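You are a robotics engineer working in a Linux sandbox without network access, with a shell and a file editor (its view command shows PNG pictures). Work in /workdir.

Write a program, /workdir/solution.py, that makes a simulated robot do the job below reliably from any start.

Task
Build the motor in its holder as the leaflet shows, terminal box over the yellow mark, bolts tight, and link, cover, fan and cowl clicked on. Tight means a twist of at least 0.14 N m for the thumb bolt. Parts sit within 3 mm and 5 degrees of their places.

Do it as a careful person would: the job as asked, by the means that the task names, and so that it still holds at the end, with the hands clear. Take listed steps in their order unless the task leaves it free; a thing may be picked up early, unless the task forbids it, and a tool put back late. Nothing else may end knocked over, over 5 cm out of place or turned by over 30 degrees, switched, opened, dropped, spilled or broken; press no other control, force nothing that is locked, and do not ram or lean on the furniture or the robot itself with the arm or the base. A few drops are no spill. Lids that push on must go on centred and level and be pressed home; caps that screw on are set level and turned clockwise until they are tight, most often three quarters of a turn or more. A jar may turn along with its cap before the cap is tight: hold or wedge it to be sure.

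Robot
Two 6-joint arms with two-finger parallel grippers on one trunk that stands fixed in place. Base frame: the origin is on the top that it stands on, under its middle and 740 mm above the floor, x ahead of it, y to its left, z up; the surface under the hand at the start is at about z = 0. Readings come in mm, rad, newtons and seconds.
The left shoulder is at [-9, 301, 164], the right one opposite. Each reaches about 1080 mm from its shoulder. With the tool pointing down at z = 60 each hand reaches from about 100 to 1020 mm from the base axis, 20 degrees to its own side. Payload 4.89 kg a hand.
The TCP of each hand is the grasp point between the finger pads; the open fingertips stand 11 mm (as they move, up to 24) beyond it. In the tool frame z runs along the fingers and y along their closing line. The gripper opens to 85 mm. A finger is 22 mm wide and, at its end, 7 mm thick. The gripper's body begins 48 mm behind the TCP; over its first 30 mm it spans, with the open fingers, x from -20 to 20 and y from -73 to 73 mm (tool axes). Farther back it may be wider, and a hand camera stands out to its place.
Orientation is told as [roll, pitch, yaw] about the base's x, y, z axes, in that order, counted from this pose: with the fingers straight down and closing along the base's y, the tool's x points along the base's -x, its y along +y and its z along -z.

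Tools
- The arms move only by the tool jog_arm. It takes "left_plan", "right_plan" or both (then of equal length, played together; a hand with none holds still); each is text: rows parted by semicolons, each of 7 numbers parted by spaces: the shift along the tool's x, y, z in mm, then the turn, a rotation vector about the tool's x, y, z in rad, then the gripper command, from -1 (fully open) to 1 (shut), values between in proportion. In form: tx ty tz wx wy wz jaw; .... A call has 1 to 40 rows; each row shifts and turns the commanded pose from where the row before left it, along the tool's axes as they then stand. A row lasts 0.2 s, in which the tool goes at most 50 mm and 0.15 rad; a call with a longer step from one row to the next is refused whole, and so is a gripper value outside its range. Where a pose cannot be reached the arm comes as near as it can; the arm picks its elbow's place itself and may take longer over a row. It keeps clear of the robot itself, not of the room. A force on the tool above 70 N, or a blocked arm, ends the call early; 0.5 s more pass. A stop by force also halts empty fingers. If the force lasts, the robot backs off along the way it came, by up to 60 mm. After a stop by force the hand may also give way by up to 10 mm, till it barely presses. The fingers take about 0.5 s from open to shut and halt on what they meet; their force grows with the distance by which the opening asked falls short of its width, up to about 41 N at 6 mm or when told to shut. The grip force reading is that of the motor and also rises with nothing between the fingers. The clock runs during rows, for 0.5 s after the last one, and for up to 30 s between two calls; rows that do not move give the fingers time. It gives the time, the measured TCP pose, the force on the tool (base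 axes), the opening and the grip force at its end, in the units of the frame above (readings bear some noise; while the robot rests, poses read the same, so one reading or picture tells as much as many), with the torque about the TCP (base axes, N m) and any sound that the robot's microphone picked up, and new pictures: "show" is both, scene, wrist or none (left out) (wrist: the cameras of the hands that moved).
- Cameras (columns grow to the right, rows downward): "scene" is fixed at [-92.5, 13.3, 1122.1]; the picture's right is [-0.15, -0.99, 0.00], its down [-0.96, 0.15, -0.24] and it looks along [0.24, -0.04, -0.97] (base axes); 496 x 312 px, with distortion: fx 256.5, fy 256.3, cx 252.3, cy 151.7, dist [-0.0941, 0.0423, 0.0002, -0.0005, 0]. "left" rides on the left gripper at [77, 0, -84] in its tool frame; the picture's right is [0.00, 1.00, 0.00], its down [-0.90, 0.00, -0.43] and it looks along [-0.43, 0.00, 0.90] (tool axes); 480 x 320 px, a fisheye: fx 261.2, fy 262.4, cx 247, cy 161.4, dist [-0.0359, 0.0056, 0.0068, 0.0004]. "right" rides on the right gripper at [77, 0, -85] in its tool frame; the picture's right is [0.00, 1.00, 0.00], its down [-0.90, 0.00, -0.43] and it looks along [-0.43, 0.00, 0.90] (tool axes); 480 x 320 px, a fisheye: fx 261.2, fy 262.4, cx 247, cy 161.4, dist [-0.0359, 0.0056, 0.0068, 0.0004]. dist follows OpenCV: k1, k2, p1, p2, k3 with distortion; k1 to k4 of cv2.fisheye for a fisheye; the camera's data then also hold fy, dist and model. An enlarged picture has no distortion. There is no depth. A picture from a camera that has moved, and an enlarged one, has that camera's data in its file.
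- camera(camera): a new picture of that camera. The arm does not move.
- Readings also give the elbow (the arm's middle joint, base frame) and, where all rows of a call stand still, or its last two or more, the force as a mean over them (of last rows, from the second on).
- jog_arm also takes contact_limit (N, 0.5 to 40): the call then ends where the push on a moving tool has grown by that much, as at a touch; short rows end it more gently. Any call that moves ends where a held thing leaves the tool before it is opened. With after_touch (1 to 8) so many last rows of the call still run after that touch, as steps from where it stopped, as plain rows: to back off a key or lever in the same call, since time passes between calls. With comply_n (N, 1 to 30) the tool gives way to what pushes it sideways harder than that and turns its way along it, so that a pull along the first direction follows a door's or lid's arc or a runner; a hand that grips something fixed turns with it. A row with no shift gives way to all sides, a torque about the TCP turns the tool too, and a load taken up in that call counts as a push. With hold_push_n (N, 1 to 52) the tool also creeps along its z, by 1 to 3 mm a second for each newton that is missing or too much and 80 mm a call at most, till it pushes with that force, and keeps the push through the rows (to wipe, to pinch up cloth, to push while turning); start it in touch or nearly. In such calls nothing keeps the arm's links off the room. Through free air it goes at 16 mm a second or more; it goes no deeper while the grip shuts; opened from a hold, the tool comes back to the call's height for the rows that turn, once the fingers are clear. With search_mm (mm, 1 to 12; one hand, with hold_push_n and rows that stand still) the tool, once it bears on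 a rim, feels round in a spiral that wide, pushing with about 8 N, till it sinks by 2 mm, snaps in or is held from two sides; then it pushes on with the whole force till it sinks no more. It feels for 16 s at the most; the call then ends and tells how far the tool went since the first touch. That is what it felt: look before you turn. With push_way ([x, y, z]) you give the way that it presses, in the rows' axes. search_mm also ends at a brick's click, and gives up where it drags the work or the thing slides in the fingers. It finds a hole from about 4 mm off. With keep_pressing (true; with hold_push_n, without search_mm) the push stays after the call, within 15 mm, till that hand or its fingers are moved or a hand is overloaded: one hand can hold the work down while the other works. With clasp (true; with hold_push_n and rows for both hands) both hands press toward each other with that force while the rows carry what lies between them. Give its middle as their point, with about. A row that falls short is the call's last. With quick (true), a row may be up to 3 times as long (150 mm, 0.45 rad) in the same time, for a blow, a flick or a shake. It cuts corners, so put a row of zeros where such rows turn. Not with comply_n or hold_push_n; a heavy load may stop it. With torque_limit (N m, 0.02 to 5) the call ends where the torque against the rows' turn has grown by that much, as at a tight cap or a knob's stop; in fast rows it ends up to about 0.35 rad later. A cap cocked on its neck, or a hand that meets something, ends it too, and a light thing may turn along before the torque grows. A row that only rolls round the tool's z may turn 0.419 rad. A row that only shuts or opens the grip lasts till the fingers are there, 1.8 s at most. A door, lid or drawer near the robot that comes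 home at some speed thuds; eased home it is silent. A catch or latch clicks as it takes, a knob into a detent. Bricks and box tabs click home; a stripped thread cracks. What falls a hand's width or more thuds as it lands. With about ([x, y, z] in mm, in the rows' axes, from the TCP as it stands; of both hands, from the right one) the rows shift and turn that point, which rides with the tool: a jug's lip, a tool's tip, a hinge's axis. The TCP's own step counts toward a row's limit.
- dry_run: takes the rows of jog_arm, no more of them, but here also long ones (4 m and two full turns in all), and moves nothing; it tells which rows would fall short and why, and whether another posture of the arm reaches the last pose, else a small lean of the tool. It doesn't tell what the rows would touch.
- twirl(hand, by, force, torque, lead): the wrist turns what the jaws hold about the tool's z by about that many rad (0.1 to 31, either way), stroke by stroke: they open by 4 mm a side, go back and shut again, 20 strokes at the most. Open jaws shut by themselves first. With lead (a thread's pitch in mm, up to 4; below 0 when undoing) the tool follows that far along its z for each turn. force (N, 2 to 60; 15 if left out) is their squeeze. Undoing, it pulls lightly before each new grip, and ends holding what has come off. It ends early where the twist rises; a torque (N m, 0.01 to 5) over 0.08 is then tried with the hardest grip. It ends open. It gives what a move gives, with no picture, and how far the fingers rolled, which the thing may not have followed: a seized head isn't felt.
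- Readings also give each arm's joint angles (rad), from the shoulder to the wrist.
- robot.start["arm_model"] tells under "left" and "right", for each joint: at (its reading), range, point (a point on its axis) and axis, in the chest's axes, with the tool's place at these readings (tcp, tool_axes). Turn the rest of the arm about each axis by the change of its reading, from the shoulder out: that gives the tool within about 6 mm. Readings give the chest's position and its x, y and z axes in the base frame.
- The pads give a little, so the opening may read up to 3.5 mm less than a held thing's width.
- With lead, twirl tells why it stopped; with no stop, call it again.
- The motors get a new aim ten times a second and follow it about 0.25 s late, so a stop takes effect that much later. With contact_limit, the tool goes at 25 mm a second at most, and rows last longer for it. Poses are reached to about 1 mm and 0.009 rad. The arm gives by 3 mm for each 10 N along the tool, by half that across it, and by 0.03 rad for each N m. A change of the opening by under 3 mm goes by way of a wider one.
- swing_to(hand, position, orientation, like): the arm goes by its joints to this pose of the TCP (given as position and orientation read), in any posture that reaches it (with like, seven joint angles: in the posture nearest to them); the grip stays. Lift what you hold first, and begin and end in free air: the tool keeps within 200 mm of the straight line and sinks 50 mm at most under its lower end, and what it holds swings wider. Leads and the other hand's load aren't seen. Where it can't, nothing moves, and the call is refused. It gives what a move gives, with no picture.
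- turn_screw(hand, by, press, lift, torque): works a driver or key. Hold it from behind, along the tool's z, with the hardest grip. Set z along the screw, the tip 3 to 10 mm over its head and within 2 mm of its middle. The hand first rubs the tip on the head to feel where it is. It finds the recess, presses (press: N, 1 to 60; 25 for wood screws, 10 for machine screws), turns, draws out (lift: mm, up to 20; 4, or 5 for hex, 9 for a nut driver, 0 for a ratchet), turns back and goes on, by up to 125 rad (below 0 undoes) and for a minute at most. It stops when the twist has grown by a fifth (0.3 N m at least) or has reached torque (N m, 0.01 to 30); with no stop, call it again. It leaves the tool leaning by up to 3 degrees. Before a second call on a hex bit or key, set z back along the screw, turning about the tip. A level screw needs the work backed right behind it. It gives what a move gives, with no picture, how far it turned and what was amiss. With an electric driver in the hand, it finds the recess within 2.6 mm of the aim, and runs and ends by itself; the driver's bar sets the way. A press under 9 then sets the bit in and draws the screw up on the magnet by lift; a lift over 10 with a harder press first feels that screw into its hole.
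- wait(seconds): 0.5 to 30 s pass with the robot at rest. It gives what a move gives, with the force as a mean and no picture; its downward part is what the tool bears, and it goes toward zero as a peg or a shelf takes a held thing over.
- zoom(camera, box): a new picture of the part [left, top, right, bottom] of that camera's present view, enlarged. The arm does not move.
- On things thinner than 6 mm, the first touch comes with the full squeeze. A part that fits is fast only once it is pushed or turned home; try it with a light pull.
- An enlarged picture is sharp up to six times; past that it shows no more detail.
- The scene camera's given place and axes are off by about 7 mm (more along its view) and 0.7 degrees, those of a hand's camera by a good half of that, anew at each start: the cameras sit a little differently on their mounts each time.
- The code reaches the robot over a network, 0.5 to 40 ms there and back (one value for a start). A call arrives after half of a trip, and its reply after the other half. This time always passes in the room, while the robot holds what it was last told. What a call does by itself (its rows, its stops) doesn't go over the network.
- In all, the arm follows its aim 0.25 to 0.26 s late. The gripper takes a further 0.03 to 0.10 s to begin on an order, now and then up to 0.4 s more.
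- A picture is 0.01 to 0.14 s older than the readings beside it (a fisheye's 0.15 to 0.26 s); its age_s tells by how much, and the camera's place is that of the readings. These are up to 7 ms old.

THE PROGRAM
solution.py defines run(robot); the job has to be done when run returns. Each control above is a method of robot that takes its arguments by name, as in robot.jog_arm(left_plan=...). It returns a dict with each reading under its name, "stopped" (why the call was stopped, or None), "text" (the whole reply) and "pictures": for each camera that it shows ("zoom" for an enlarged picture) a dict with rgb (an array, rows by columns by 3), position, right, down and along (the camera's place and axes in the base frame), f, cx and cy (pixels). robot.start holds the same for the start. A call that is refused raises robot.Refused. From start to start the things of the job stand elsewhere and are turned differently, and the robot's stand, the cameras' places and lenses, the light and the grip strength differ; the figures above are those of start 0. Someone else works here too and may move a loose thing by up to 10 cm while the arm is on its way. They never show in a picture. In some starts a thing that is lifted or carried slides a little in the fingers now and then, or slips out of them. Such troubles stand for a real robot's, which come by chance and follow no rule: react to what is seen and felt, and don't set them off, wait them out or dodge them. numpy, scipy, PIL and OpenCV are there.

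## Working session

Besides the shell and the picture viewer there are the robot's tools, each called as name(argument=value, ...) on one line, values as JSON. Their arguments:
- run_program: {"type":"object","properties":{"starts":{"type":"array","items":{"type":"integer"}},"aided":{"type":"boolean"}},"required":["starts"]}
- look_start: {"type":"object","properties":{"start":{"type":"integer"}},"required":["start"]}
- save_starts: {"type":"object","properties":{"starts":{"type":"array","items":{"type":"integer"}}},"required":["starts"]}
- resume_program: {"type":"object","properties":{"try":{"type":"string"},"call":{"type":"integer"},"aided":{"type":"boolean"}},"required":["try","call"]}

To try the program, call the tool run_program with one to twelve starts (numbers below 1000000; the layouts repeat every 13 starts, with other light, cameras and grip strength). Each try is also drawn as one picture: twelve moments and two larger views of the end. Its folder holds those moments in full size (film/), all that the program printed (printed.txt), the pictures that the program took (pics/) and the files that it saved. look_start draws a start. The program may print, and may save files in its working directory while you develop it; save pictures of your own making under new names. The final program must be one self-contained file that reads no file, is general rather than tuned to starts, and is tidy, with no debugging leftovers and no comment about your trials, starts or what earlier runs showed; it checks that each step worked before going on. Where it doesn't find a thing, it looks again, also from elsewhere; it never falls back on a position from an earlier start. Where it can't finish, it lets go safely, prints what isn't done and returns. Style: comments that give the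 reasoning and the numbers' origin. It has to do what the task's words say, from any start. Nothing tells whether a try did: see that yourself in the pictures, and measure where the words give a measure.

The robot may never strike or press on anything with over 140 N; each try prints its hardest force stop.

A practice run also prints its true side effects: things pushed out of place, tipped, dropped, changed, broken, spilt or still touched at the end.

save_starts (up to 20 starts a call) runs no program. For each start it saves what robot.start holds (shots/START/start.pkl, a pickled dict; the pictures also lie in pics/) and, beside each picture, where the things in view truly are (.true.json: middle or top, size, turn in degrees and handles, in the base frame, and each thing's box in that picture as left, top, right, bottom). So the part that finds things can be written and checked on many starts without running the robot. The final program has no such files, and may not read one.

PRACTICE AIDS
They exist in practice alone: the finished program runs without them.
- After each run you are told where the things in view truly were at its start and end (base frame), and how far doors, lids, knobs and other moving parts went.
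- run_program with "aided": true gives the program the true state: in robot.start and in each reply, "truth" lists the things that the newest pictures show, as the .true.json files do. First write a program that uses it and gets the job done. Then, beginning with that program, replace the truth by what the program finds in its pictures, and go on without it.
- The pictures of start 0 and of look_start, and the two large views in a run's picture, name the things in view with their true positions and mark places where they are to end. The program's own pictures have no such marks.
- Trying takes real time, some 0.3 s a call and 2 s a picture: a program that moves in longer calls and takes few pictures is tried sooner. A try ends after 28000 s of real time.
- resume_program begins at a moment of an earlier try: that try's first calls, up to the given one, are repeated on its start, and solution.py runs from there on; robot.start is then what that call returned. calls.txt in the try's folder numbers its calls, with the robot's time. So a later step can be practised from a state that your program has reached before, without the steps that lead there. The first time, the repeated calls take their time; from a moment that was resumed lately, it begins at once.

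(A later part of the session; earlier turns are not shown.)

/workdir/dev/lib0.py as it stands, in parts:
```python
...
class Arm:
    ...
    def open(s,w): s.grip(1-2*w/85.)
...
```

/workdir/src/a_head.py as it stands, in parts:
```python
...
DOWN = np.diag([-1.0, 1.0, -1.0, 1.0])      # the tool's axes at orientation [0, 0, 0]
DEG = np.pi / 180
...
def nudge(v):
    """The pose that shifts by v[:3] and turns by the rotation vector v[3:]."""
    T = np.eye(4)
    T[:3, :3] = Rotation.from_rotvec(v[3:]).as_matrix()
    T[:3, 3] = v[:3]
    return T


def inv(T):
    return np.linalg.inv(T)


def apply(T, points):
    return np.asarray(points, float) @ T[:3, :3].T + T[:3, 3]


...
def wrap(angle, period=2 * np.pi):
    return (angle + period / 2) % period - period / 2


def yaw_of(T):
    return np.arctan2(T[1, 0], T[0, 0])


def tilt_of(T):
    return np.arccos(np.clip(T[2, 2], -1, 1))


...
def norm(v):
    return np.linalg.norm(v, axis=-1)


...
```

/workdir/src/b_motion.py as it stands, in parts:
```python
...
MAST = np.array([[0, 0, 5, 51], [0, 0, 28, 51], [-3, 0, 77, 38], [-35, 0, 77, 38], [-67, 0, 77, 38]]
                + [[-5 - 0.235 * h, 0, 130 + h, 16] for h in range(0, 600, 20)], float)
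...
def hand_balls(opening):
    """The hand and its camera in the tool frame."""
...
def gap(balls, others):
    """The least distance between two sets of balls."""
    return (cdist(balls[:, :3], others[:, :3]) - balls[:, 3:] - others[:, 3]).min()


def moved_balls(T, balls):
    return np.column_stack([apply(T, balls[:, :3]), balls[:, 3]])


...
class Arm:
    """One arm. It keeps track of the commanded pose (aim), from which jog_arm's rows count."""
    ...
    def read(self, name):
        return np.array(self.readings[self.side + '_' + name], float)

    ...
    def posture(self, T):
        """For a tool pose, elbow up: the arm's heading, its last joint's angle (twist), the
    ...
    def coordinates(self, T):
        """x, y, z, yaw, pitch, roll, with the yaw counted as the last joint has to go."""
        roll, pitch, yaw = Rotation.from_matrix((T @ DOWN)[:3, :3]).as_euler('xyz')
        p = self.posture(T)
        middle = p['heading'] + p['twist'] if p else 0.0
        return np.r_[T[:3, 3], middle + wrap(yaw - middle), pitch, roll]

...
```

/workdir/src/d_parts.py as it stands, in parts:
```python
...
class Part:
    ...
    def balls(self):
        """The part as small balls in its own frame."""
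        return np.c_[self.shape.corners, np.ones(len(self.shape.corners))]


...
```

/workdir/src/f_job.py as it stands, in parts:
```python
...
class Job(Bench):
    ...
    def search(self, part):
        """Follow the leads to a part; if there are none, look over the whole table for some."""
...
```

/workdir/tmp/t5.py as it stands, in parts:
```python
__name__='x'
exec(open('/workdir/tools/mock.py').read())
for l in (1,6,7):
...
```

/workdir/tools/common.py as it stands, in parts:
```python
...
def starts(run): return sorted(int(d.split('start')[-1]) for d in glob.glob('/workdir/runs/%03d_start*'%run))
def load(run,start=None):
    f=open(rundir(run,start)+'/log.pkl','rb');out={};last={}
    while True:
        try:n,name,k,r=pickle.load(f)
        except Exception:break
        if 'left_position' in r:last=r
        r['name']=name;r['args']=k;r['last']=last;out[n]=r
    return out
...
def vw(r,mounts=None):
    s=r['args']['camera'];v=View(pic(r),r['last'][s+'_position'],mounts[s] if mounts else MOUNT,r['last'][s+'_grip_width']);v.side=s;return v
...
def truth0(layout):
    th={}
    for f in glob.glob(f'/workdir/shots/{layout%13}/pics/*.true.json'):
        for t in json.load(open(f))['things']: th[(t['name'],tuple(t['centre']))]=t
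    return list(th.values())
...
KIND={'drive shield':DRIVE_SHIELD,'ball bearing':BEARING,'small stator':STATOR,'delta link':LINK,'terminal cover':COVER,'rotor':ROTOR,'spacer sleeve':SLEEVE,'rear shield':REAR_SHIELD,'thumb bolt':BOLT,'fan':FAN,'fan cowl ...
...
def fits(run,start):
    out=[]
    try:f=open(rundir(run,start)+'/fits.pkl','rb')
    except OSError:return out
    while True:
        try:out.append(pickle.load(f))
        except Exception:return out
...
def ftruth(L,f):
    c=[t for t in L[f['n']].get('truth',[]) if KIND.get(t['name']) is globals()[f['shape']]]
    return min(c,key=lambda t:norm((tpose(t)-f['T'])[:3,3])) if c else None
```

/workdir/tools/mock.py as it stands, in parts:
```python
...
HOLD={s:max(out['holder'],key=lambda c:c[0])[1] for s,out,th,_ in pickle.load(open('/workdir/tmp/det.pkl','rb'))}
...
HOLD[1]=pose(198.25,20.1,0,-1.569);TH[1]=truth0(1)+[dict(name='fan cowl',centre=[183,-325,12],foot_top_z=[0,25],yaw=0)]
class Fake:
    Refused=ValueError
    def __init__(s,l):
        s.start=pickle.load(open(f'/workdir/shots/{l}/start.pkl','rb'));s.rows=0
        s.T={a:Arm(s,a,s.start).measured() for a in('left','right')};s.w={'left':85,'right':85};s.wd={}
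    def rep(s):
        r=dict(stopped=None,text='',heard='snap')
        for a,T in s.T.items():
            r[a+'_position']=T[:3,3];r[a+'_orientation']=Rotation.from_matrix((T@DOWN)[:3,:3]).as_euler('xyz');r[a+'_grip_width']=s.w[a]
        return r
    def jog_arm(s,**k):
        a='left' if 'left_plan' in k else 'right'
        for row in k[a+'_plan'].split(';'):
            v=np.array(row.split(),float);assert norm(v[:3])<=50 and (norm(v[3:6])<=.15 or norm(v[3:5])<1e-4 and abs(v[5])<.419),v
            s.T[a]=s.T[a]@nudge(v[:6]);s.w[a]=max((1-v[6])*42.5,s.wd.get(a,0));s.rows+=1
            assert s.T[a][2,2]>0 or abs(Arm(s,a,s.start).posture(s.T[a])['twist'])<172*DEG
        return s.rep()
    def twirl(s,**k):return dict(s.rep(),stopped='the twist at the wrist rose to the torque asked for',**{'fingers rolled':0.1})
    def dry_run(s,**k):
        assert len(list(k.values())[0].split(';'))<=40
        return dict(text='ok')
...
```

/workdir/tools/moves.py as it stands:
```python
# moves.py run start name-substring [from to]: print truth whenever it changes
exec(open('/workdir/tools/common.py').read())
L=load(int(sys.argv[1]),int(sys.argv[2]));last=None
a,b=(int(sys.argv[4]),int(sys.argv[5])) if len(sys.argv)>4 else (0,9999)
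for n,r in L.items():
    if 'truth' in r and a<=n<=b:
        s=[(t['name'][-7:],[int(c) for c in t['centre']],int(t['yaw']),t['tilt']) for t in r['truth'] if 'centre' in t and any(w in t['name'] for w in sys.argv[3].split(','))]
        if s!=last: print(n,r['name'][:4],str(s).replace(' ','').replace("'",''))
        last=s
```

View /workdir/tmp/a.png

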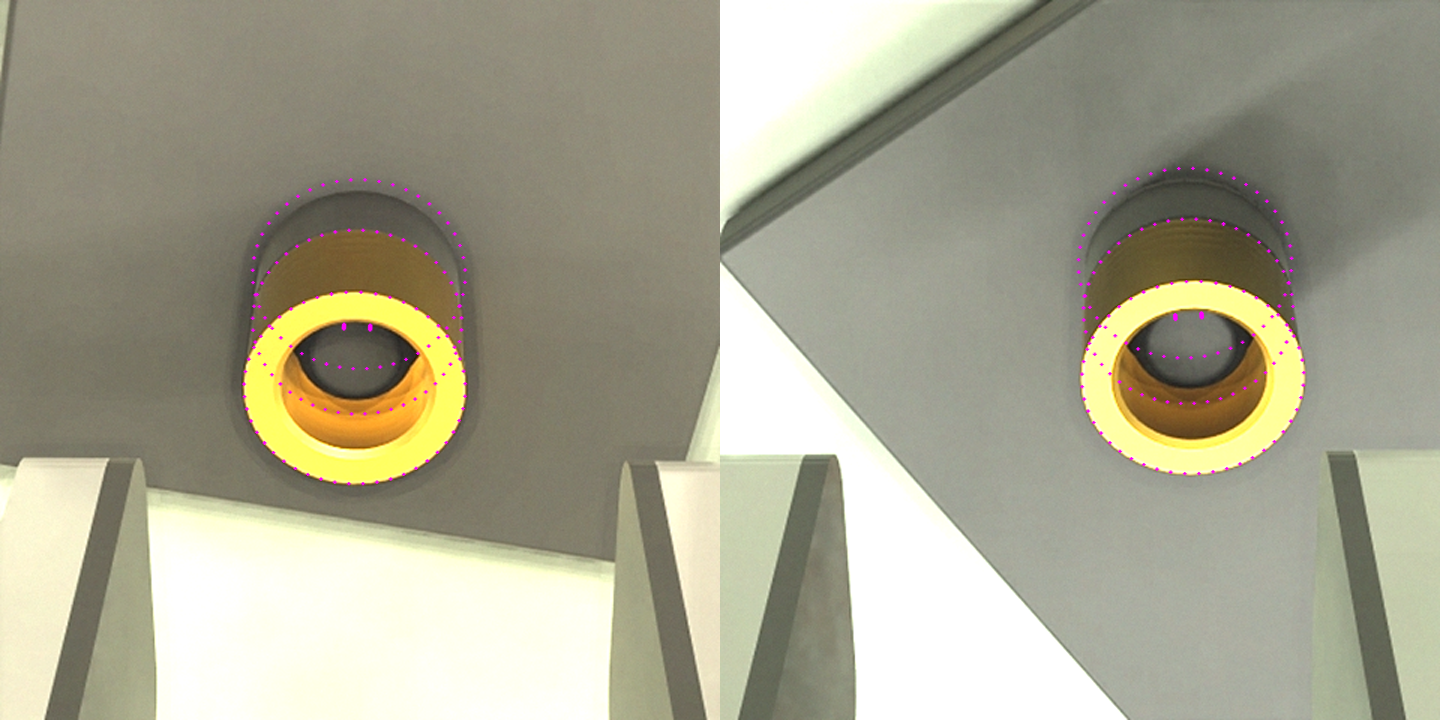

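```bash
cd /workdir && export OMP_NUM_THREADS=1 OPENBLAS_NUM_THREADS=1; cat > tmp/t.py <<'E'
exec(open('/workdir/tools/common.py').read())
L=load(25,21)
c=0
for n,r in L.items():
    if r['name']=='dry_run' and 'short' in r['text']:
        side='left' if 'left_plan' in r['args'] else 'right'
        A=Arm(None,side,r['last']);T=A.aim
        O=Arm(None,'left' if side=='right' else 'right',r['last'])
        Ts=[]
        for row in r['args'][side+'_plan'].split(';'):
            T=T@nudge(np.array(row.split(),float));Ts.append(T)
        k=int(re.search(r'\(row (\d+)',r['text']).group(1))
        for T in {k-1:Ts[k-1],len(Ts)-1:Ts[-1]}.values():
            p=A.posture(T);h=moved_balls(T,hand_balls(30))
            print(n,side,k,len(Ts),A.coordinates(T)*[1,1,1,57.3,57.3,57.3],'head %.0f'%(p['heading']/DEG),'mast h/l/u %.0f %.0f %.0f'%(gap(h,MAST),gap(p['lower'],MAST),gap(p['upper'],MAST)),'other %.0f %.0f'%(gap(h,O.balls(O.aim)),gap(p['lower'],O.balls(O.aim))))
        print('     ',r['text'][29:330].replace('\n',' '))
        c+=1
        if c>=12:break
E
python tmp/t.py | cut -c1-260;  grep -v -E '^   #|FIT|fitted$' runs/025_start23/out.txt | cut -c1-250 | tail -22; grep -E 'blocked' runs/025_start23/out.txt | grep '#' | cut -c1-260 | head -8
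```

```text
  CHOOSE fan left 270  lean 0 drop 0.0 cost 0 22 cpu 1.2
  CHOOSE cowl left 240  lean 12 drop 0.0 cost 39 2 cpu 0.7
cowl: it would not go in
cowl: the left arm has no room to look
  ASSIGN cowl[91,-285,12]??
cowl: the right arm has no room to look
  INSPECT cowl lead [ 450. -230.   28.] -> ([412.9, -202.2, 11.7], 92) true [([92.0, -286.0, 13.0], 0)]
  CHOOSE cowl right 0  lean 45 drop 0.0 cost 154 5 cpu 0.4
cowl: stopped in row 22 (right hand): the arm was blocked (hand on something outside); the commanded pose is now the measured one
  CHOOSE cowl left 0  lean 45 drop 0.0 cost 154 1 cpu 0.5
cowl: stopped in row 18 (left hand): the arm was blocked (forearm on something outside); the commanded pose is now the measured one
  CHOOSE cowl left 0  lean 45 drop 0.0 cost 154 1 cpu 0.4
cowl: stopped in row 3 (left hand): the arm was blocked; the commanded pose is now the measured one
  CHOOSE cowl left 180  lean 45 drop 0.0 cost 199 1 cpu 0.5
cowl: stopped in row 35 (left hand): the arm was blocked (hand on something outside); the commanded pose is now the measured one
cowl: the left arm did not get there
  CHOOSE cowl right 0  lean 45 drop 0.0 cost 154 5 cpu 0.5
cowl: stopped in row 18 (right hand): the arm was blocked; the commanded pose is now the measured one
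  CHOOSE cowl right 0  lean 45 drop 0.0 cost 154 5 cpu 0.4
cowl: stopped in row 3 (right hand): the arm was blocked (hand on something outside); the commanded pose is now the measured one
Stopped: the cowl could not be fitted. Not done: cowl.
real time 1675 cpu 59
   #438 703s jog_a r [411.5, -197.4, 108.0] [-0.005, 0.78, 0.136] F [-0.2, 0.6, -0.2] T [-0.01, -0.01, 0.01] w 68.3 0.1  the right wrist leant on something, up to 75 N | hardest press of base, trunk or arm so far: 67 N | stops so far: 1 | stopped in row 22 (ri
   #444 720s jog_a l [390.7, -165.3, 138.2] [0.009, 0.726, -0.141] F [1.0, -0.5, 0.6] T [0.01, -0.03, 0.01] w 67.8 0.0  the left forearm leant on something, up to 81 N | hardest press of base, trunk or arm so far: 67 N | stops so far: 2 | stopped in row 18 (le
   #447 721s jog_a l [397.5, -178.6, 131.1] [0.005, 0.745, -0.096] F [-0.3, 1.1, 0.4] T [0.01, 0.0, -0.01] w 67.8 0.1  the left forearm leant on something, up to 145 N | hardest press of base, trunk or arm so far: 104 N | stops so far: 3 | stopped in row 3 (le
   #450 729s jog_a l [417.2, -194.4, 135.5] [-0.016, -0.617, -2.944] F [-11.2, 3.0, 16.4] T [0.18, -2.54, 0.5] w 67.8 0.0  the left forearm leant on something, up to 55 N | hardest press of base, trunk or arm so far: 104 N | stops so far: 4 | stopped in row 35
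   #457 747s jog_a r [419.4, -196.2, 120.2] [-0.005, 0.77, 0.122] F [-0.1, -0.4, 0.7] T [-0.01, 0.01, -0.01] w 68.3 0.1  the right wrist leant on something, up to 32 N | hardest press of base, trunk or arm so far: 104 N | stops so far: 5 | stopped in row 18 (r
   #460 748s jog_a r [421.8, -196.3, 115.0] [0.003, 0.784, 0.094] F [-0.1, 0.0, 0.3] T [0.01, -0.02, 0.01] w 68.3 0.1  the right wrist leant on something, up to 56 N | hardest press of base, trunk or arm so far: 104 N | stops so far: 6 | stopped in row 3 (righTraceback (most recent call last):
  File "/workdir/tmp/t.py", line 11, in <module>
    T=T@nudge(np.array(row.split(),float));Ts.append(T)
        ~~~~~^^^^^^^^^^^^^^^^^^^^^^^^^^^^^
  File "/workdir/src/a_head.py", line 29, in nudge
    T[:3, :3] = Rotation.from_rotvec(v[3:]).as_matrix()
                ~~~~~~~~~~~~~~~~~~~~^^^^^^^
  File "scipy/spatial/transform/_rotation.pyx", line 1280, in scipy.spatial.transform._rotation.Rotation.from_rotvec
ValueError: Expected `rot_vec` to have shape (3,) or (N, 3), got (4,)
```

```bash
cd /workdir && python - <<'E'
import cv2,numpy as np
a=cv2.imread('runs/025_start23/film.png');print(a.shape)
b=cv2.imread('runs/025_start21/film.png')
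h=a.shape[0]
cv2.imwrite('tmp/b.png',np.vstack([a[int(h*.55):],b[int(h*.55):]]))
E
```

```text
(1000, 1280, 3)
```

View /workdir/tmp/b.png

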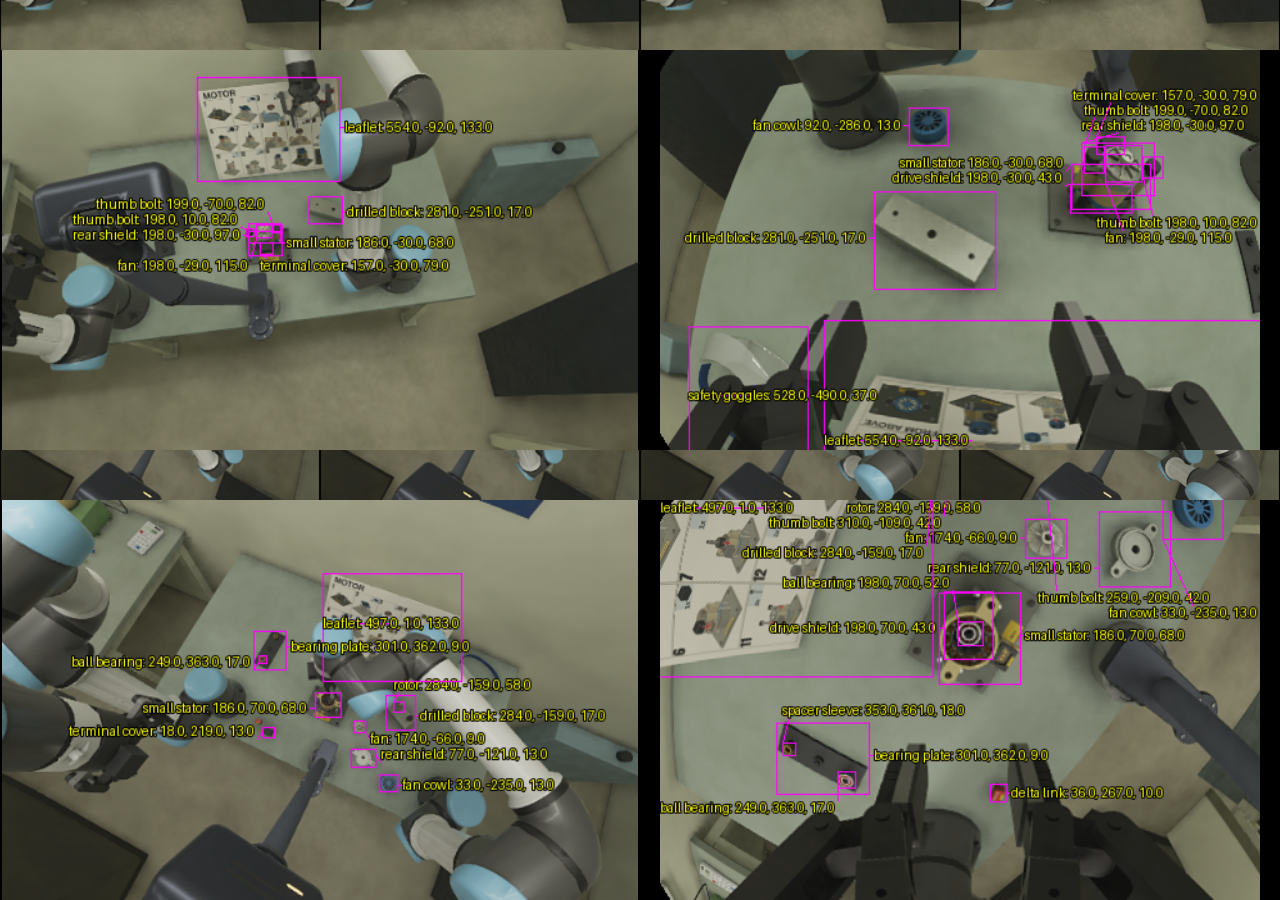

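```bash
cd /workdir && export OMP_NUM_THREADS=1 OPENBLAS_NUM_THREADS=1; sed -i 's/row.split(),float))/row.split(),float)[:6])/' tmp/t.py; python tmp/t.py | cut -c1-200;  awk '/CHOOSE cowl left 240/,/no room/' runs/025_start23/out.txt | cut -c1-175 | head -44; python tools/moves.py 25 23 cowl 360 410 | tr '\n' ' '
```

```text
100 right 3 4 [ 38.15 263.83  72.63 190.34  -0.16   0.06] head 80 mast h/l/u 172 98 113 other 18 99
100 right 3 4 [ 38.05 263.78  33.75 190.34  -0.16   0.06] head 80 mast h/l/u 161 92 97 other 13 74
      row 3, 4 (row 3: the arm would meet the robot's body; short by 7.0 mm and 0.0 rad; no clear posture reaches the last pose from here; it does with the tool turned by [0.262, 0.052, 0.0] rad about
101 right 4 5 [ 38.15 263.83  72.63  10.33   0.16  -0.06] head 80 mast h/l/u 172 98 113 other 18 99
101 right 4 5 [ 38.05 263.78  33.75  10.33   0.16  -0.06] head 80 mast h/l/u 161 92 97 other 13 74
      row 4, 5 (row 4: the arm would meet the robot's body; short by 3.0 mm and 0.0 rad; no clear posture reaches the last pose from here; it does with the tool turned by [0.262, 0.052, 0.0] rad about
102 right 5 5 [ 33.12 262.88  35.53 190.36  11.84   0.06] head 85 mast h/l/u 156 72 99 other 21 88
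      row 5 (row 5: the arm would meet the robot's body; short by 14.0 mm and 0.0 rad; no clear posture reaches the last pose from here; it does with the tool turned by [0.244, 0.052, 0.052] rad about
103 right 6 6 [ 33.12 262.88  35.53  10.34 -11.84  -0.06] head 85 mast h/l/u 156 72 99 other 21 88
      row 6 (row 6: the arm would meet the robot's body; short by 12.0 mm and 0.0 rad; no clear posture reaches the last pose from here; it does with the tool turned by [0.14, 0.209, 0.035] rad about 
104 right 5 5 [ 28.4  262.02  36.17 190.37  23.84   0.06] head 89 mast h/l/u 150 61 97 other 25 98
      row 5 (row 5: the arm would meet the robot's body; short by 8.0 mm and 0.0 rad; no clear posture reaches the last pose from here; it does with the tool turned by [0.244, 0.035, 0.105] rad about 
105 right 8 8 [ 28.41 262.02  36.17  10.36 -23.84  -0.06] head 89 mast h/l/u 150 61 97 other 25 98
      row 8 (row 8: the arm would meet the robot's body; short by 4.0 mm and 0.0 rad; no clear posture reaches the last pose from here; it does with the tool turned by [0.14, 0.209, 0.07] rad about th
106 right 3 5 [ 43.16 264.77 100.61 190.33 -12.16   0.06] head 76 mast h/l/u 188 113 118 other 8 110
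106 right 3 5 [ 42.99 264.68  35.5  190.33 -12.16   0.06] head 76 mast h/l/u 169 91 96 other 8 66
      row 3, 4, 5 (row 3: the arm would meet the other arm; short by 5.0 mm and 0.017 rad; no clear posture reaches the last pose from here; it does with the tool turned by [0.506, 0.087, -0.105] rad 
107 right 4 6 [ 43.16 264.77 100.61  10.32  12.16  -0.06] head 76 mast h/l/u 188 113 118 other 8 110
107 right 4 6 [ 42.99 264.68  35.5   10.32  12.16  -0.06] head 76 mast h/l/u 169 91 96 other 8 66
      row 4, 5, 6 (row 4: the arm would meet the other arm; short by 5.0 mm and 0.035 rad; no clear posture reaches the last pose from here; it does with the tool turned by [0.297, 0.436, -0.087] rad 
108 right 3 5 [ 47.88 265.63 100.6  190.32 -24.16   0.06] head 72 mast h/l/u 194 108 113 other 4 106
108 right 3 5 [ 47.71 265.54  36.11 190.32 -24.16   0.06] head 72 mast h/l/u 175 90 95 other 3 67
      row 3, 4, 5 (row 3: the arm would meet the other arm; short by 6.0 mm and 0.035 rad; no clear posture reaches the last pose from here; it does with the tool turned by [0.471, 0.087, -0.209] rad 
109 right 4 6 [ 47.88 265.63 100.6   10.3   24.16  -0.06] head 72 mast h/l/u 194 108 113 other 4 106
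109 right 4 6 [ 47.71 265.54  36.11  10.3   24.16  -0.06] head 72 mast h/l/u 175 90 95 other 3 67
      row 4, 5, 6 (row 4: the arm would meet the other arm; short by 8.0 mm and 0.07 rad; no clear posture reaches the last pose from here; it does with the tool turned by [0.471, 0.087, -0.209] rad a
110 right 3 4 [ 38.15 263.83  72.63 190.34  -0.16   0.06] head 80 mast h/l/u 172 98 113 other 18 99
110 right 3 4 [ 38.05 263.78  33.75 190.34  -0.16   0.06] head 80 mast h/l/u 161 92 97 other 13 74
      row 3, 4 (row 3: the arm would meet the robot's body; short by 7.0 mm and 0.0 rad; no clear posture reaches the last pose from here; it does with the tool turned by [0.262, 0.052, 0.0] rad about
111 right 4 5 [ 38.15 263.83  72.63  10.33   0.16  -0.06] head 80 mast h/l/u 172 98 113 other 18 99
111 right 4 5 [ 38.05 263.78  33.75  10.33   0.16  -0.06] head 80 mast h/l/u 161 92 97 other 13 74
      row 4, 5 (row 4: the arm would meet the robot's body; short by 3.0 mm and 0.0 rad; no clear posture reaches the last pose from here; it does with the tool turned by [0.262, 0.052, 0.0] rad about
  CHOOSE cowl left 240  lean 12 drop 0.0 cost 39 2 cpu 0.7
   #373 581s jog_a l [97.9, -284.3, 72.3] [-0.003, -0.208, -2.095] F [0.2, 0.8, -0.4] T [0.02, 0.03, -0.01] w 68.3 0.1  
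   #374 zoom {'camera': 'left', 'box': [182, 98, 323, 239]}
  FIT #374 sight_loose COWL share 0.73 mid [  90.3 -287.8   12.5] tilt 0.0 yaw 0 d [-6.  1. -0.] cpu 0.1
   #375 582s jog_a l [91.9, -283.2, 55.2] [-0.002, -0.208, -2.095] F [0.4, 0.2, 0.3] T [-0.01, 0.03, 0.02] w 68.3 0.1  
   #376 584s jog_a l [92.8, -284.4, 55.5] [-0.003, -0.208, -2.095] F [-0.6, 0.7, 0.1] T [-0.01, 0.02, -0.01] w 68.3 0.0  
   #377 586s jog_a l [92.1, -284.4, 27.8] [-0.003, -0.208, -2.095] F [-0.6, 1.1, -0.5] T [0.02, 0.02, -0.02] w 68.3 0.0 {'contact_limit': 6} 
   #378 588s jog_a l [92.2, -284.4, 27.9] [-0.002, -0.208, -2.095] F [0.07, 0.07, 0.1] T [-0.01, 0.0, 0.0] w 55.2 29.8  
   #379 zoom {'camera': 'left', 'box': [176, 147, 327, 298]}
  FIT #379 sight_held COWL share 0.76 mid [  90.4 -287.6   12.4] tilt 0.4 yaw -0 d [ 0.2  0.2 -0.1] cpu 0.0
   #380 589s jog_a l [92.2, -284.3, 68.0] [-0.002, -0.208, -2.095] F [-0.7, -0.5, -0.8] T [-0.04, -0.02, 0.0] w 55.2 29.5  
   #381 593s jog_a l [199.5, -27.0, 171.2] [-0.001, -0.21, -2.087] F [-0.1, -0.1, -0.2] T [-0.03, 0.0, 0.01] w 55.0 29.1  
   #382 zoom {'camera': 'left', 'box': [176, 147, 327, 298]}
  FIT #382 sight_slid COWL share 0.35 mid [197.7 -30.2 154.8] tilt 0.3 yaw 0 d [-0.   0.  -0.9] cpu 0.1
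  FIT #382 sight_slid COWL share 0.52 mid [197.9 -29.9 154.8] tilt 0.6 yaw 0 d [ 0.2  0.3 -0. ] cpu 0.1
   #383 594s jog_a l [200.7, -26.4, 158.2] [-0.001, -0.21, -2.086] F [0.7, 0.2, 0.4] T [-0.03, -0.02, 0.0] w 55.0 29.4  
   #384 595s jog_a l [199.5, -27.6, 159.8] [-0.001, -0.21, -2.087] F [0.9, -0.2, 0.2] T [0.01, -0.01, 0.05] w 55.0 29.8  
   #385 596s jog_a l [200.8, -27.5, 159.1] [0.005, -0.208, -2.089] F [-0.6, 1.0, -0.2] T [-0.01, 0.03, -0.01] w 55.0 29.6  
   #386 597s jog_a l [199.2, -27.6, 158.8] [0.0, -0.208, -2.082] F [0.5, -0.4, -0.6] T [0.01, 0.0, 0.0] w 55.0 29.8  
   #387 598s jog_a l [199.1, -27.1, 159.9] [0.0, -0.208, -2.082] F [-0.5, 0.3, 0.0] T [0.01, 0.05, 0.0] w 55.0 29.3  
   #388 602s jog_a l [200.0, -27.7, 137.0] [0.0, -0.21, -2.082] F [-0.6, -0.3, 0.2] T [-0.03, -0.01, -0.02] w 55.0 29.6 {'contact_limit': 6} stopped in row 17 (left hand): the
   #389 604s jog_a l [200.4, -27.3, 135.7] [-0.004, -0.216, -2.082] F [-0.8, 4.0, 13.9] T [-0.05, 0.28, -0.1] w 55.0 30.1  
   #390 604s jog_a l [199.4, -27.6, 135.9] [0.002, -0.21, -2.082] F [0.4, -0.2, 0.5] T [-0.05, 0.01, -0.02] w 55.0 29.2  
   #391 607s jog_a l [200.0, -27.1, 173.9] [0.0, -0.208, -2.082] F [1.1, 0.3, 0.2] T [0.0, -0.02, 0.02] w 55.0 28.9  
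   #392 608s jog_a l [200.1, -27.1, 173.8] [0.0, -0.208, -2.082] F [-0.18, 0.23, -0.14] T [0.01, 0.0, -0.06] w 55.0 29.5  
   #393 zoom {'camera': 'left', 'box': [176, 146, 327, 296]}
  FIT #393 sight_slid COWL share 0.36 mid [198.4 -30.3 158.2] tilt 0.3 yaw 1 d [-0.   0.   0.8] cpu 0.1
  FIT #393 sight_slid COWL share 0.54 mid [199.  -29.4 158.2] tilt 2.6 yaw 1 d [ 0.6  1.  -0. ] cpu 0.1
   #394 609s jog_a l [199.9, -27.1, 159.3] [0.0, -0.21, -2.082] F [0.2, -0.2, -0.8] T [-0.01, -0.03, -0.01] w 55.0 29.9  
   #395 613s jog_a l [200.2, -27.6, 136.1] [0.0, -0.21, -2.082] F [0.6, 0.2, 1.1] T [0.01, -0.01, -0.02] w 55.0 29.8 {'contact_limit': 6} stopped in row 17 (left hand): the fo
   #396 614s jog_a l [199.9, -27.3, 134.8] [-0.004, -0.218, -2.084] F [0.7, 1.7, 11.2] T [-0.12, 0.22, -0.03] w 55.0 29.4  
   #397 615s jog_a l [199.4, -27.5, 134.6] [0.002, -0.213, -2.084] F [-1.1, -0.5, 1.0] T [0.0, 0.06, 0.05] w 55.0 29.1  
   #398 617s jog_a l [199.9, -27.3, 172.3] [0.002, -0.213, -2.084] F [-0.5, 0.4, -0.5] T [-0.01, 0.02, -0.01] w 55.0 29.4  
   #399 618s jog_a l [200.0, -27.3, 172.2] [0.002, -0.213, -2.084] F [-0.06, -0.19, -0.21] T [-0.02, 0.0, -0.01] w 55.0 29.2  
   #400 zoom {'camera': 'left', 'box': [176, 147, 327, 298]}
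  FIT #400 sight_slid COWL share 0.29 mid [198.3 -30.6 156.9] tilt 0.2 yaw 1 d [-0.   0.   0.3] cpu 0.1
  FIT #400 sight_slid COWL share 0.32 mid [198.3 -30.5 156.9] tilt 0.5 yaw 1 d [ 0.   0.1 -0. ] cpu 0.1
   #401 619s jog_a l [200.2, -27.7, 158.0] [0.002, -0.213, -2.084] F [-0.2, 0.0, -0.2] T [0.0, 0.03, -0.01] w 55.0 29.7  
   #402 623s jog_a l [199.9, -27.5, 135.1] [0.002, -0.213, -2.084] F [-0.8, 0.3, 0.4] T [-0.01, 0.02, 0.0] w 55.0 28.9 {'contact_limit': 6} stopped in row 19 (left hand): the 
   #403 625s jog_a l [199.1, -28.5, 132.5] [0.002, -0.211, -2.084] F [-4.4, -1.0, 9.9] T [0.24, -0.01, 0.05] w 55.0 30.3  
   #404 626s jog_a l [199.3, -28.7, 132.7] [0.0, -0.213, -2.084] F [-3.2, -1.2, 0.9] T [0.01, 0.08, -0.03] w 55.0 29.8  
   #405 628s jog_a l [199.7, -28.2, 172.6] [0.002, -0.213, -2.084] F [0.1, 0.5, -0.5] T [-0.01, -0.02, 0.0] w 55.0 29.8  
   #406 632s jog_a l [91.9, -285.6, 78.8] [0.001, -0.211, -2.093] F [-0.4, -0.3, -0.2] T [0.05, 0.01, -0.01] w 55.0 29.7  
   #407 632s jog_a l [92.2, -285.6, 64.9] [0.001, -0.211, -2.093] F [0.0, -0.6, 0.3] T [-0.03, -0.03, 0.01] w 55.0 29.6  
360 zoom [(ancowl,[91,-287,13],-88,0)] 380 jog_ [(ancowl,[91,-287,53],-88,0)] 381 jog_ [(ancowl,[199,-27,157],-86,0)] 383 jog_ [(ancowl,[200,-27,144],-86,0)] 384 jog_ [(ancowl,[199,-28,145],-86,0)] 385 jog_ [(ancowl,[201,-28,145],-86,0)] 386 jog_ [(ancowl,[199,-28,144],-86,0)] 387 jog_ [(ancowl,[199,-28,145],-86,0)] 388 jog_ [(ancowl,[200,-28,123],-86,0)] 389 jog_ [(ancowl,[200,-28,121],-86,2)] 390 jog_ [(ancowl,[199,-28,121],-86,2)] 391 jog_ [(ancowl,[200,-27,159],-86,2)] 394 jog_ [(ancowl,[200,-27,145],-86,2)] 395 jog_ [(ancowl,[200,-28,122],-86,2)] 396 jog_ [(ancowl,[200,-28,121],-86,4)] 397 jog_ [(ancowl,[199,-28,120],-86,4)] 398 jog_ [(ancowl,[200,-28,158],-86,4)] 401 jog_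 [(ancowl,[200,-28,144],-86,4)] 402 jog_ [(ancowl,[200,-28,121],-86,4)] 403 jog_ [(ancowl,[199,-29,118],-86,4)] 404 jog_ [(ancowl,[199,-29,119],-86,4)] 405 jog_ [(ancowl,[200,-28,158],-86,4)] 406 jog_ [(ancowl,[92,-286,65],-86,4)] 407 jog_ [(ancowl,[92,-286,51],-86,4)] 408 jog_ [(ancowl,[92,-285,49],-86,4)] 409 jog_ [(ancowl,[92,-286,15],-86,4)] 410 jog_ [(ancowl,[92,-286,13],-86,0)] 
```

```bash
cd /workdir && export OMP_NUM_THREADS=1 OPENBLAS_NUM_THREADS=1; for s in 13 14 16 18 22; do echo == $s; grep -v -E '^   #|FIT|fitted$|CAL|CHOOSE.*[0-9]  lean|tight$|built' runs/025_start$s/out.txt | sed '0,/ASSIGN/{/ASSIGN/d}' | cut -c1-210; done; python tools/moves.py 25 11 rotor | grep -v '\[\]' | tail -4; grep -E 'leant|blocked' runs/025_start11/out.txt | cut -c1-260 | head -3
cat > tmp/t.py <<'E'
exec(open('/workdir/tools/mock.py').read().split("class Fake")[0])
for l in range(13):
    H=HOLD[l];o=[]
    for t in truth0(l):
        if t['name'] not in KIND and 'plate' not in t['name']:
            c=apply(inv(H),t['centre']).round().astype(int).tolist()
            o.append('%s%s%s y%d'%(t['name'],c,[int(x) for x in t['size']],wrap(t['yaw']-yaw_of(H)/DEG,360)))
    print(l,H[:2,3].round(),round(yaw_of(H)/DEG),' '.join(o).replace(', ',','))
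E
python tmp/t.py
```

```text
== 13
stator: it is not where it was seen
  ASSIGN stator[280,126,20]? link[41,285,10] cover[122,265,12] rotor[341,-232,58] sleeve[375,261,18] bearing[274,278,17] shield[74,-129,13] bolt[345,-175,42] bolt[341,-286,42] fan[186,-230,9] cowl[232,-339,12]
  INSPECT stator lead [280. 126.  20.] -> ([281.1, 127.5, 19.5], 0) true [([270.0, 123.0, 20.0], 0)]
  CHOOSE link right 180 RELOCATE lean 12 drop 0.0 cost 45 0 cpu 1.2
link: stopped in row 7 (right hand): the held thing left the tool; the commanded pose is now the measured one
  INSPECT link lead [223.  65.  10.] -> ([259.7, 123.5, 11.0], 1) true [([260.0, 123.0, 10.0], 0)]
real time 1811 cpu 83
== 14
link: it is not in the fingers (0.0 mm)
  INSPECT link lead [157.  19.  77.] -> ([156.3, 21.5, 58.0], 0) true [([91.0, 82.0, 10.0], 180)]
link: it is not in the fingers (30.0 mm)
  INSPECT link lead [155.  21.  58.] -> False true [([91.0, 82.0, 10.0], 180)]
link: it was not found
  ASSIGN link[85,81,8]??? cover[74,210,12] rotor[286,-151,58] sleeve[321,349,18] bearing[220,330,17] shield[31,-142,13] bolt[271,-206,42] bolt[305,-100,42] fan[99,-172,9] cowl[184,-325,12]
  INSPECT link lead [85. 81.  8.] -> ([91.2, 81.6, 9.5], 178) true [([91.0, 82.0, 10.0], 180)]
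  CHOOSE link left 180 RELOCATE lean 180 drop 0.0 cost 0 0 cpu 0.2
real time 1951 cpu 95
== 16
stator: it is not where it was seen
  ASSIGN stator[315,126,20]? link[62,246,10] cover[124,221,12] rotor[324,-217,58] sleeve[330,251,18] bearing[279,255,17] shield[42,-218,13] bolt[332,-164,42] bolt[315,-275,42] fan[168,-208,9] cowl[215,-319,12]
  INSPECT stator lead [315. 126.  20.] -> ([315.5, 125.8, 19.4], 0) true [([304.0, 120.0, 20.0], 0)]
real time 1552 cpu 72
== 18
second bearing: it is not in the fingers (0.0 mm)
  INSPECT second bearing lead [198. -32.  92.] -> False true [([207.0, 70.0, 4.0], 0), ([198.0, -31.0, 52.0], 0)]
  INSPECT second bearing lead [253. 248.  17.] -> False true [([207.0, 70.0, 4.0], 0), ([198.0, -31.0, 52.0], 0)]
second bearing: it was not found
  ASSIGN bearing[208,71,4]? shield[38,-198,13] bolt[239,-149,42] bolt[266,-256,42] fan[156,-212,9] cowl[175,-348,12]
  INSPECT second bearing lead [208.  71.   4.] -> ([207.0, 70.2, 2.6], 0) true [([207.0, 70.0, 4.0], 0), ([198.0, -31.0, 52.0], 0)]
real time 1673 cpu 50
== 22
fan: it is not in the fingers (0.0 mm)
  INSPECT fan lead [ 230. -125.    9.] -> ([228.2, -125.5, 8.5], 0) true [([228.0, -125.0, 9.0], 0)]
cowl: it is not where it was seen
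  ASSIGN cowl[125,-280,12]?
cowl: the right arm has no room to look
  ASSIGN cowl[125,-280,12]?
  INSPECT cowl lead [ 125. -280.   12.] -> ([124.3, -278.8, 13.0], 0) true [([124.0, -279.0, 13.0], 0)]
real time 1616 cpu 70
1 jog_ [(rotor,[4,207,58],83,0)]
80 jog_ [(rotor,[8,205,58],82,0)]
   #80 180s jog_a l [202.5, 229.2, 609.9] [-0.009, -0.005, -0.473] F [-0.4, -0.4, 0.7] T [0.0, -0.02, -0.01] w 43.3 0.1  the left upper arm leant on something, up to 45 N | hardest press of base, trunk or arm so far: 36 N | stops so far: 1 | stopped in row 13 
TROUBLE cover stopped in row 13 (left hand): the arm was blocked (upper arm on something outside); the commanded pose is now the measured one
0 [199. -25.] -90 safety goggles[465,329,37][164,159,76] y-15 leaflet[59,316,133][420,193,265] y3
1 [198.  20.] -90 leaflet[-40,310,133][420,193,265] y-6 safety goggles[461,329,37][164,159,76] y-15
2 [195. -26.] -90 safety goggles[464,333,37][164,159,76] y-15 leaflet[0,319,133][420,193,265] y-2
3 [201. -30.] -90 leaflet[-32,311,133][420,193,265] y-6 safety goggles[460,327,37][164,159,76] y-15
4 [199. -35.] -90 leaflet[-13,332,133][420,193,265] y1 safety goggles[455,329,37][164,159,76] y-15
5 [200. -20.] -90 leaflet[37,278,133][420,193,265] y13 safety goggles[470,328,37][164,159,76] y-15
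6 [194.  24.] -90 leaflet[25,310,133][420,193,265] y2 safety goggles[464,334,37][164,159,76] y-15
7 [198.  68.] -90 leaflet[-70,280,133][420,193,265] y-4 safety goggles[458,330,37][164,159,76] y-15
8 [201.  72.] -90 safety goggles[463,327,37][164,159,76] y-15 leaflet[72,296,133][420,193,265] y4
9 [144. -34.] -90 leaflet[-24,337,133][420,193,265] y-1 safety goggles[456,334,37][164,159,76] y-15
10 [201. -31.] -90 leaflet[12,307,133][420,193,265] y2 safety goggles[459,327,37][164,159,76] y-15
11 [ 99. 132.] 90 
12 [199. -38.] -90 leaflet[61,260,133][420,193,265] y-6 safety goggles[453,329,37][164,159,76] y-15
```

```bash
cd /workdir && export OMP_NUM_THREADS=1 OPENBLAS_NUM_THREADS=1; ls -d runs/02[0-5]* | tr '\n' ' '; cat > tools/mkslid.py <<'E'
exec(open('/workdir/tools/common.py').read())
cases=[];fitted=[]
for run in map(int,sys.argv[1:]):
  for s in starts(run):
    F=fits(run,s)
    if not F: continue
    L=load(run,s);h=None;done=set()
    for f in F:
        def pack(f):
            r=L[f['n']];return dict(f,r=dict(pictures=r['pictures'],args=r['args'],last={k:v for k,v in r['last'].items() if k.endswith(('position','width'))}),t=ftruth(L,f),run=run,s=s)
        if f['why']=='sight_held' and (h is None or h['part']!=f['part'] or f['T'][2,3]<30): h=pack(f)
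        elif f['why'] in('sight_slid','sight_held') and h and h['part']==f['part'] and f['n'] not in done:
            done.add(f['n']);cases.append((h,pack(f)))
        elif f['why']=='sight_fitted': fitted.append(pack(f))
pickle.dump((cases,fitted),open('/workdir/tmp/slid.pkl','wb'));print(len(cases),len(fitted))
E
python tools/mkslid.py 21 22 23 24 25
cat > tmp/t.py <<'E'
exec(open('/workdir/tools/common.py').read())
cases,fitted=pickle.load(open('/workdir/tmp/slid.pkl','rb'))
def V(f): return vw(f['r'],{f['r']['args']['camera']:f['mount']})
for h,f in cases:
    if not(h['t'] and f['t']):continue
    a,b=V(h).tool,V(f).tool
    d=apply(inv(b),f['t']['centre'])-apply(inv(a),h['t']['centre'])
    dy=wrap(f['t']['yaw']-h['t']['yaw']-(yaw_of(b)-yaw_of(a))/DEG,360)
    if norm(d)>1.4 or abs(dy)>1.6 or f['t']['tilt']>1: print(f['run'],f['s'],f['n'],f['part'],d.round(1),'dyaw %.1f'%dy,'tilt',h['t']['tilt'],f['t']['tilt'],'lean %.0f'%(tilt_of(a@DOWN)/DEG),'w',V(h).opening,V(f).opening)
by=collections.defaultdict(list)
for f in fitted:
    if f['run']>=24: by[f['shape']].append(int(f['share']*100))
for k in by: print(k,sorted(by[k]))
E
python tmp/t.py
```

```text
runs/020_start11 runs/020_start2 runs/021_start0 runs/021_start10 runs/021_start11 runs/021_start12 runs/021_start2 runs/021_start3 runs/021_start4 runs/021_start5 runs/021_start6 runs/021_start7 runs/021_start8 runs/021_start9 runs/022_start1 runs/022_start11 runs/022_start3 runs/022_start9 runs/023_start0 runs/023_start2 runs/023_start6 runs/023_start7 runs/024_start0 runs/024_start11 runs/024_start7 runs/024_start9 runs/025_start11 runs/025_start13 runs/025_start14 runs/025_start15 runs/025_start16 runs/025_start17 runs/025_start18 runs/025_start19 runs/025_start21 runs/025_start22 runs/025_start23 runs/025_start25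 199 207
22 1 73 first bearing [ 0.5  0.3 -0.6] dyaw 0.4 tilt 2 2 lean 0 w 25.5 25.5
22 1 300 second bolt [ 0.1 -0.3  1.5] dyaw 2.5 tilt 0 0 lean 0 w 19.5 19.1
22 3 78 first bearing [-0.7 -0.  -0.3] dyaw -0.0 tilt 2 2 lean 0 w 26.1 26.1
22 9 77 first bearing [-0.2  0.5 -0.7] dyaw 0.5 tilt 2 2 lean 0 w 25.3 25.3
22 11 189 second bearing [ 0.2  0.2 -0. ] dyaw -0.0 tilt 2 2 lean 0 w 26.1 26.1
23 0 190 cover [-0.4  0.2  0.3] dyaw 0.7 tilt 0 2 lean 1 w 30.0 30.0
23 0 243 rotor [ 1.5  0.4 -1.7] dyaw 2.6 tilt 0 3 lean 1 w 10.0 10.0
23 0 252 rotor [ 2.8  1.1 -3. ] dyaw 14.0 tilt 0 6 lean 1 w 10.0 9.7
25 13 70 first bearing [-0.5  0.2  0.2] dyaw -0.5 tilt 2 2 lean 0 w 25.7 25.7
25 13 200 link [-0.2 -0.4 -0.4] dyaw 0.1 tilt 1 2 lean 1 w 21.9 21.9
25 13 452 fan [ 0.7 -0.1  0.1] dyaw -15.0 tilt 0 0 lean 0 w 14.9 14.0
25 14 309 second bearing [-0.2 -0.  -3.7] dyaw 2.5 tilt 0 0 lean 0 w 25.1 24.7
25 14 352 first bolt [1.1 0.  4.9] dyaw 2.6 tilt 0 0 lean 0 w 19.5 19.2
25 15 66 drive shield [-0.1  0.8  0.3] dyaw -179.4 tilt 0 1 lean 0 w 56.0 56.0
25 15 69 drive shield [-0.1  0.3  0.7] dyaw -179.3 tilt 0 0 lean 0 w 56.0 56.0
25 15 89 first bearing [ 0.4  0.4 -0.3] dyaw 0.0 tilt 2 2 lean 0 w 24.8 24.8
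25 15 280 rear shield [-0.5 -0.5  0.7] dyaw 2.9 tilt 0 0 lean 12 w 55.7 54.8
25 15 302 first bolt [-0.6  0.6  1.5] dyaw 0.5 tilt 0 0 lean 0 w 19.5 19.5
25 15 333 second bolt [ 4.7  0.9 -2. ] dyaw -0.5 tilt 1 9 lean 0 w 19.1 19.1
25 18 68 first bearing [-0.9 -0.8 -1. ] dyaw -0.0 tilt 2 2 lean 0 w 26.0 26.0
25 18 156 rotor [-0.9 -0.3  2.5] dyaw 0.5 tilt 0 1 lean 0 w 9.7 9.7
25 18 320 second bolt [-0.2 -0.5  3.9] dyaw 1.5 tilt 1 1 lean 0 w 19.1 19.1
25 18 442 cowl [ 0.8  0.1 -0.5] dyaw -5.3 tilt 0 0 lean 12 w 56.1 55.6
25 19 136 link [ 0.5 -0.6  2.3] dyaw 0.3 tilt 1 1 lean 0 w 21.9 21.9
25 19 187 cover [-1.  -0.8  0.7] dyaw -0.0 tilt 0 0 lean 0 w 29.9 29.9
25 19 228 sleeve [-1.2 -0.9 -0.5] dyaw 2.5 tilt 0 11 lean 0 w 16.1 15.5
25 23 382 cowl [ 2.4 -0.7 -1.2] dyaw 1.5 tilt 0 0 lean 12 w 55.2 55.0
25 23 393 cowl [ 2.8 -0.4 -0.7] dyaw 1.3 tilt 0 2 lean 12 w 55.2 55.0
25 23 400 cowl [ 2.1  0.  -1.2] dyaw 1.4 tilt 0 4 lean 12 w 55.2 55.0
25 25 70 first bearing [ 0.1 -0.7 -0.2] dyaw 0.0 tilt 2 2 lean 0 w 25.1 25.1
25 25 258 first bolt [-0.6  0.3 -0.7] dyaw 9.5 tilt 1 0 lean 0 w 19.7 19.2
25 25 280 second bolt [-1.   0.8 -0.6] dyaw 0.6 tilt 0 0 lean 0 w 19.6 19.6
DRIVE_SHIELD [72, 74, 74, 75, 78, 78, 79, 79, 82, 84, 87]
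BEARING [83, 83, 85, 85, 86, 86, 87, 87, 87, 88, 88, 88, 89, 89, 90, 90, 90, 90, 91, 92]
STATOR [77, 83, 84, 85, 86, 86, 88, 90, 91, 92, 93]
LINK [66, 67, 67, 69, 73, 73, 73, 75, 77, 77]
COVER [71, 73, 74, 76, 77, 78, 78, 79, 85, 87]
ROTOR [72, 72, 74, 74, 74, 75, 75, 75, 77, 80]
SLEEVE [86, 94, 94, 94, 94, 95, 95, 95, 95, 97]
REAR_SHIELD [53, 70, 74, 76, 76, 77, 78, 83, 85]
BOLT [22, 22, 68, 68, 70, 71, 72, 72, 73, 73, 73, 74, 75, 75, 76, 77, 79, 81]
FAN [83, 87, 88, 90, 91, 92, 93, 93]
COWL [64, 72, 74, 75, 78, 80, 80]
```

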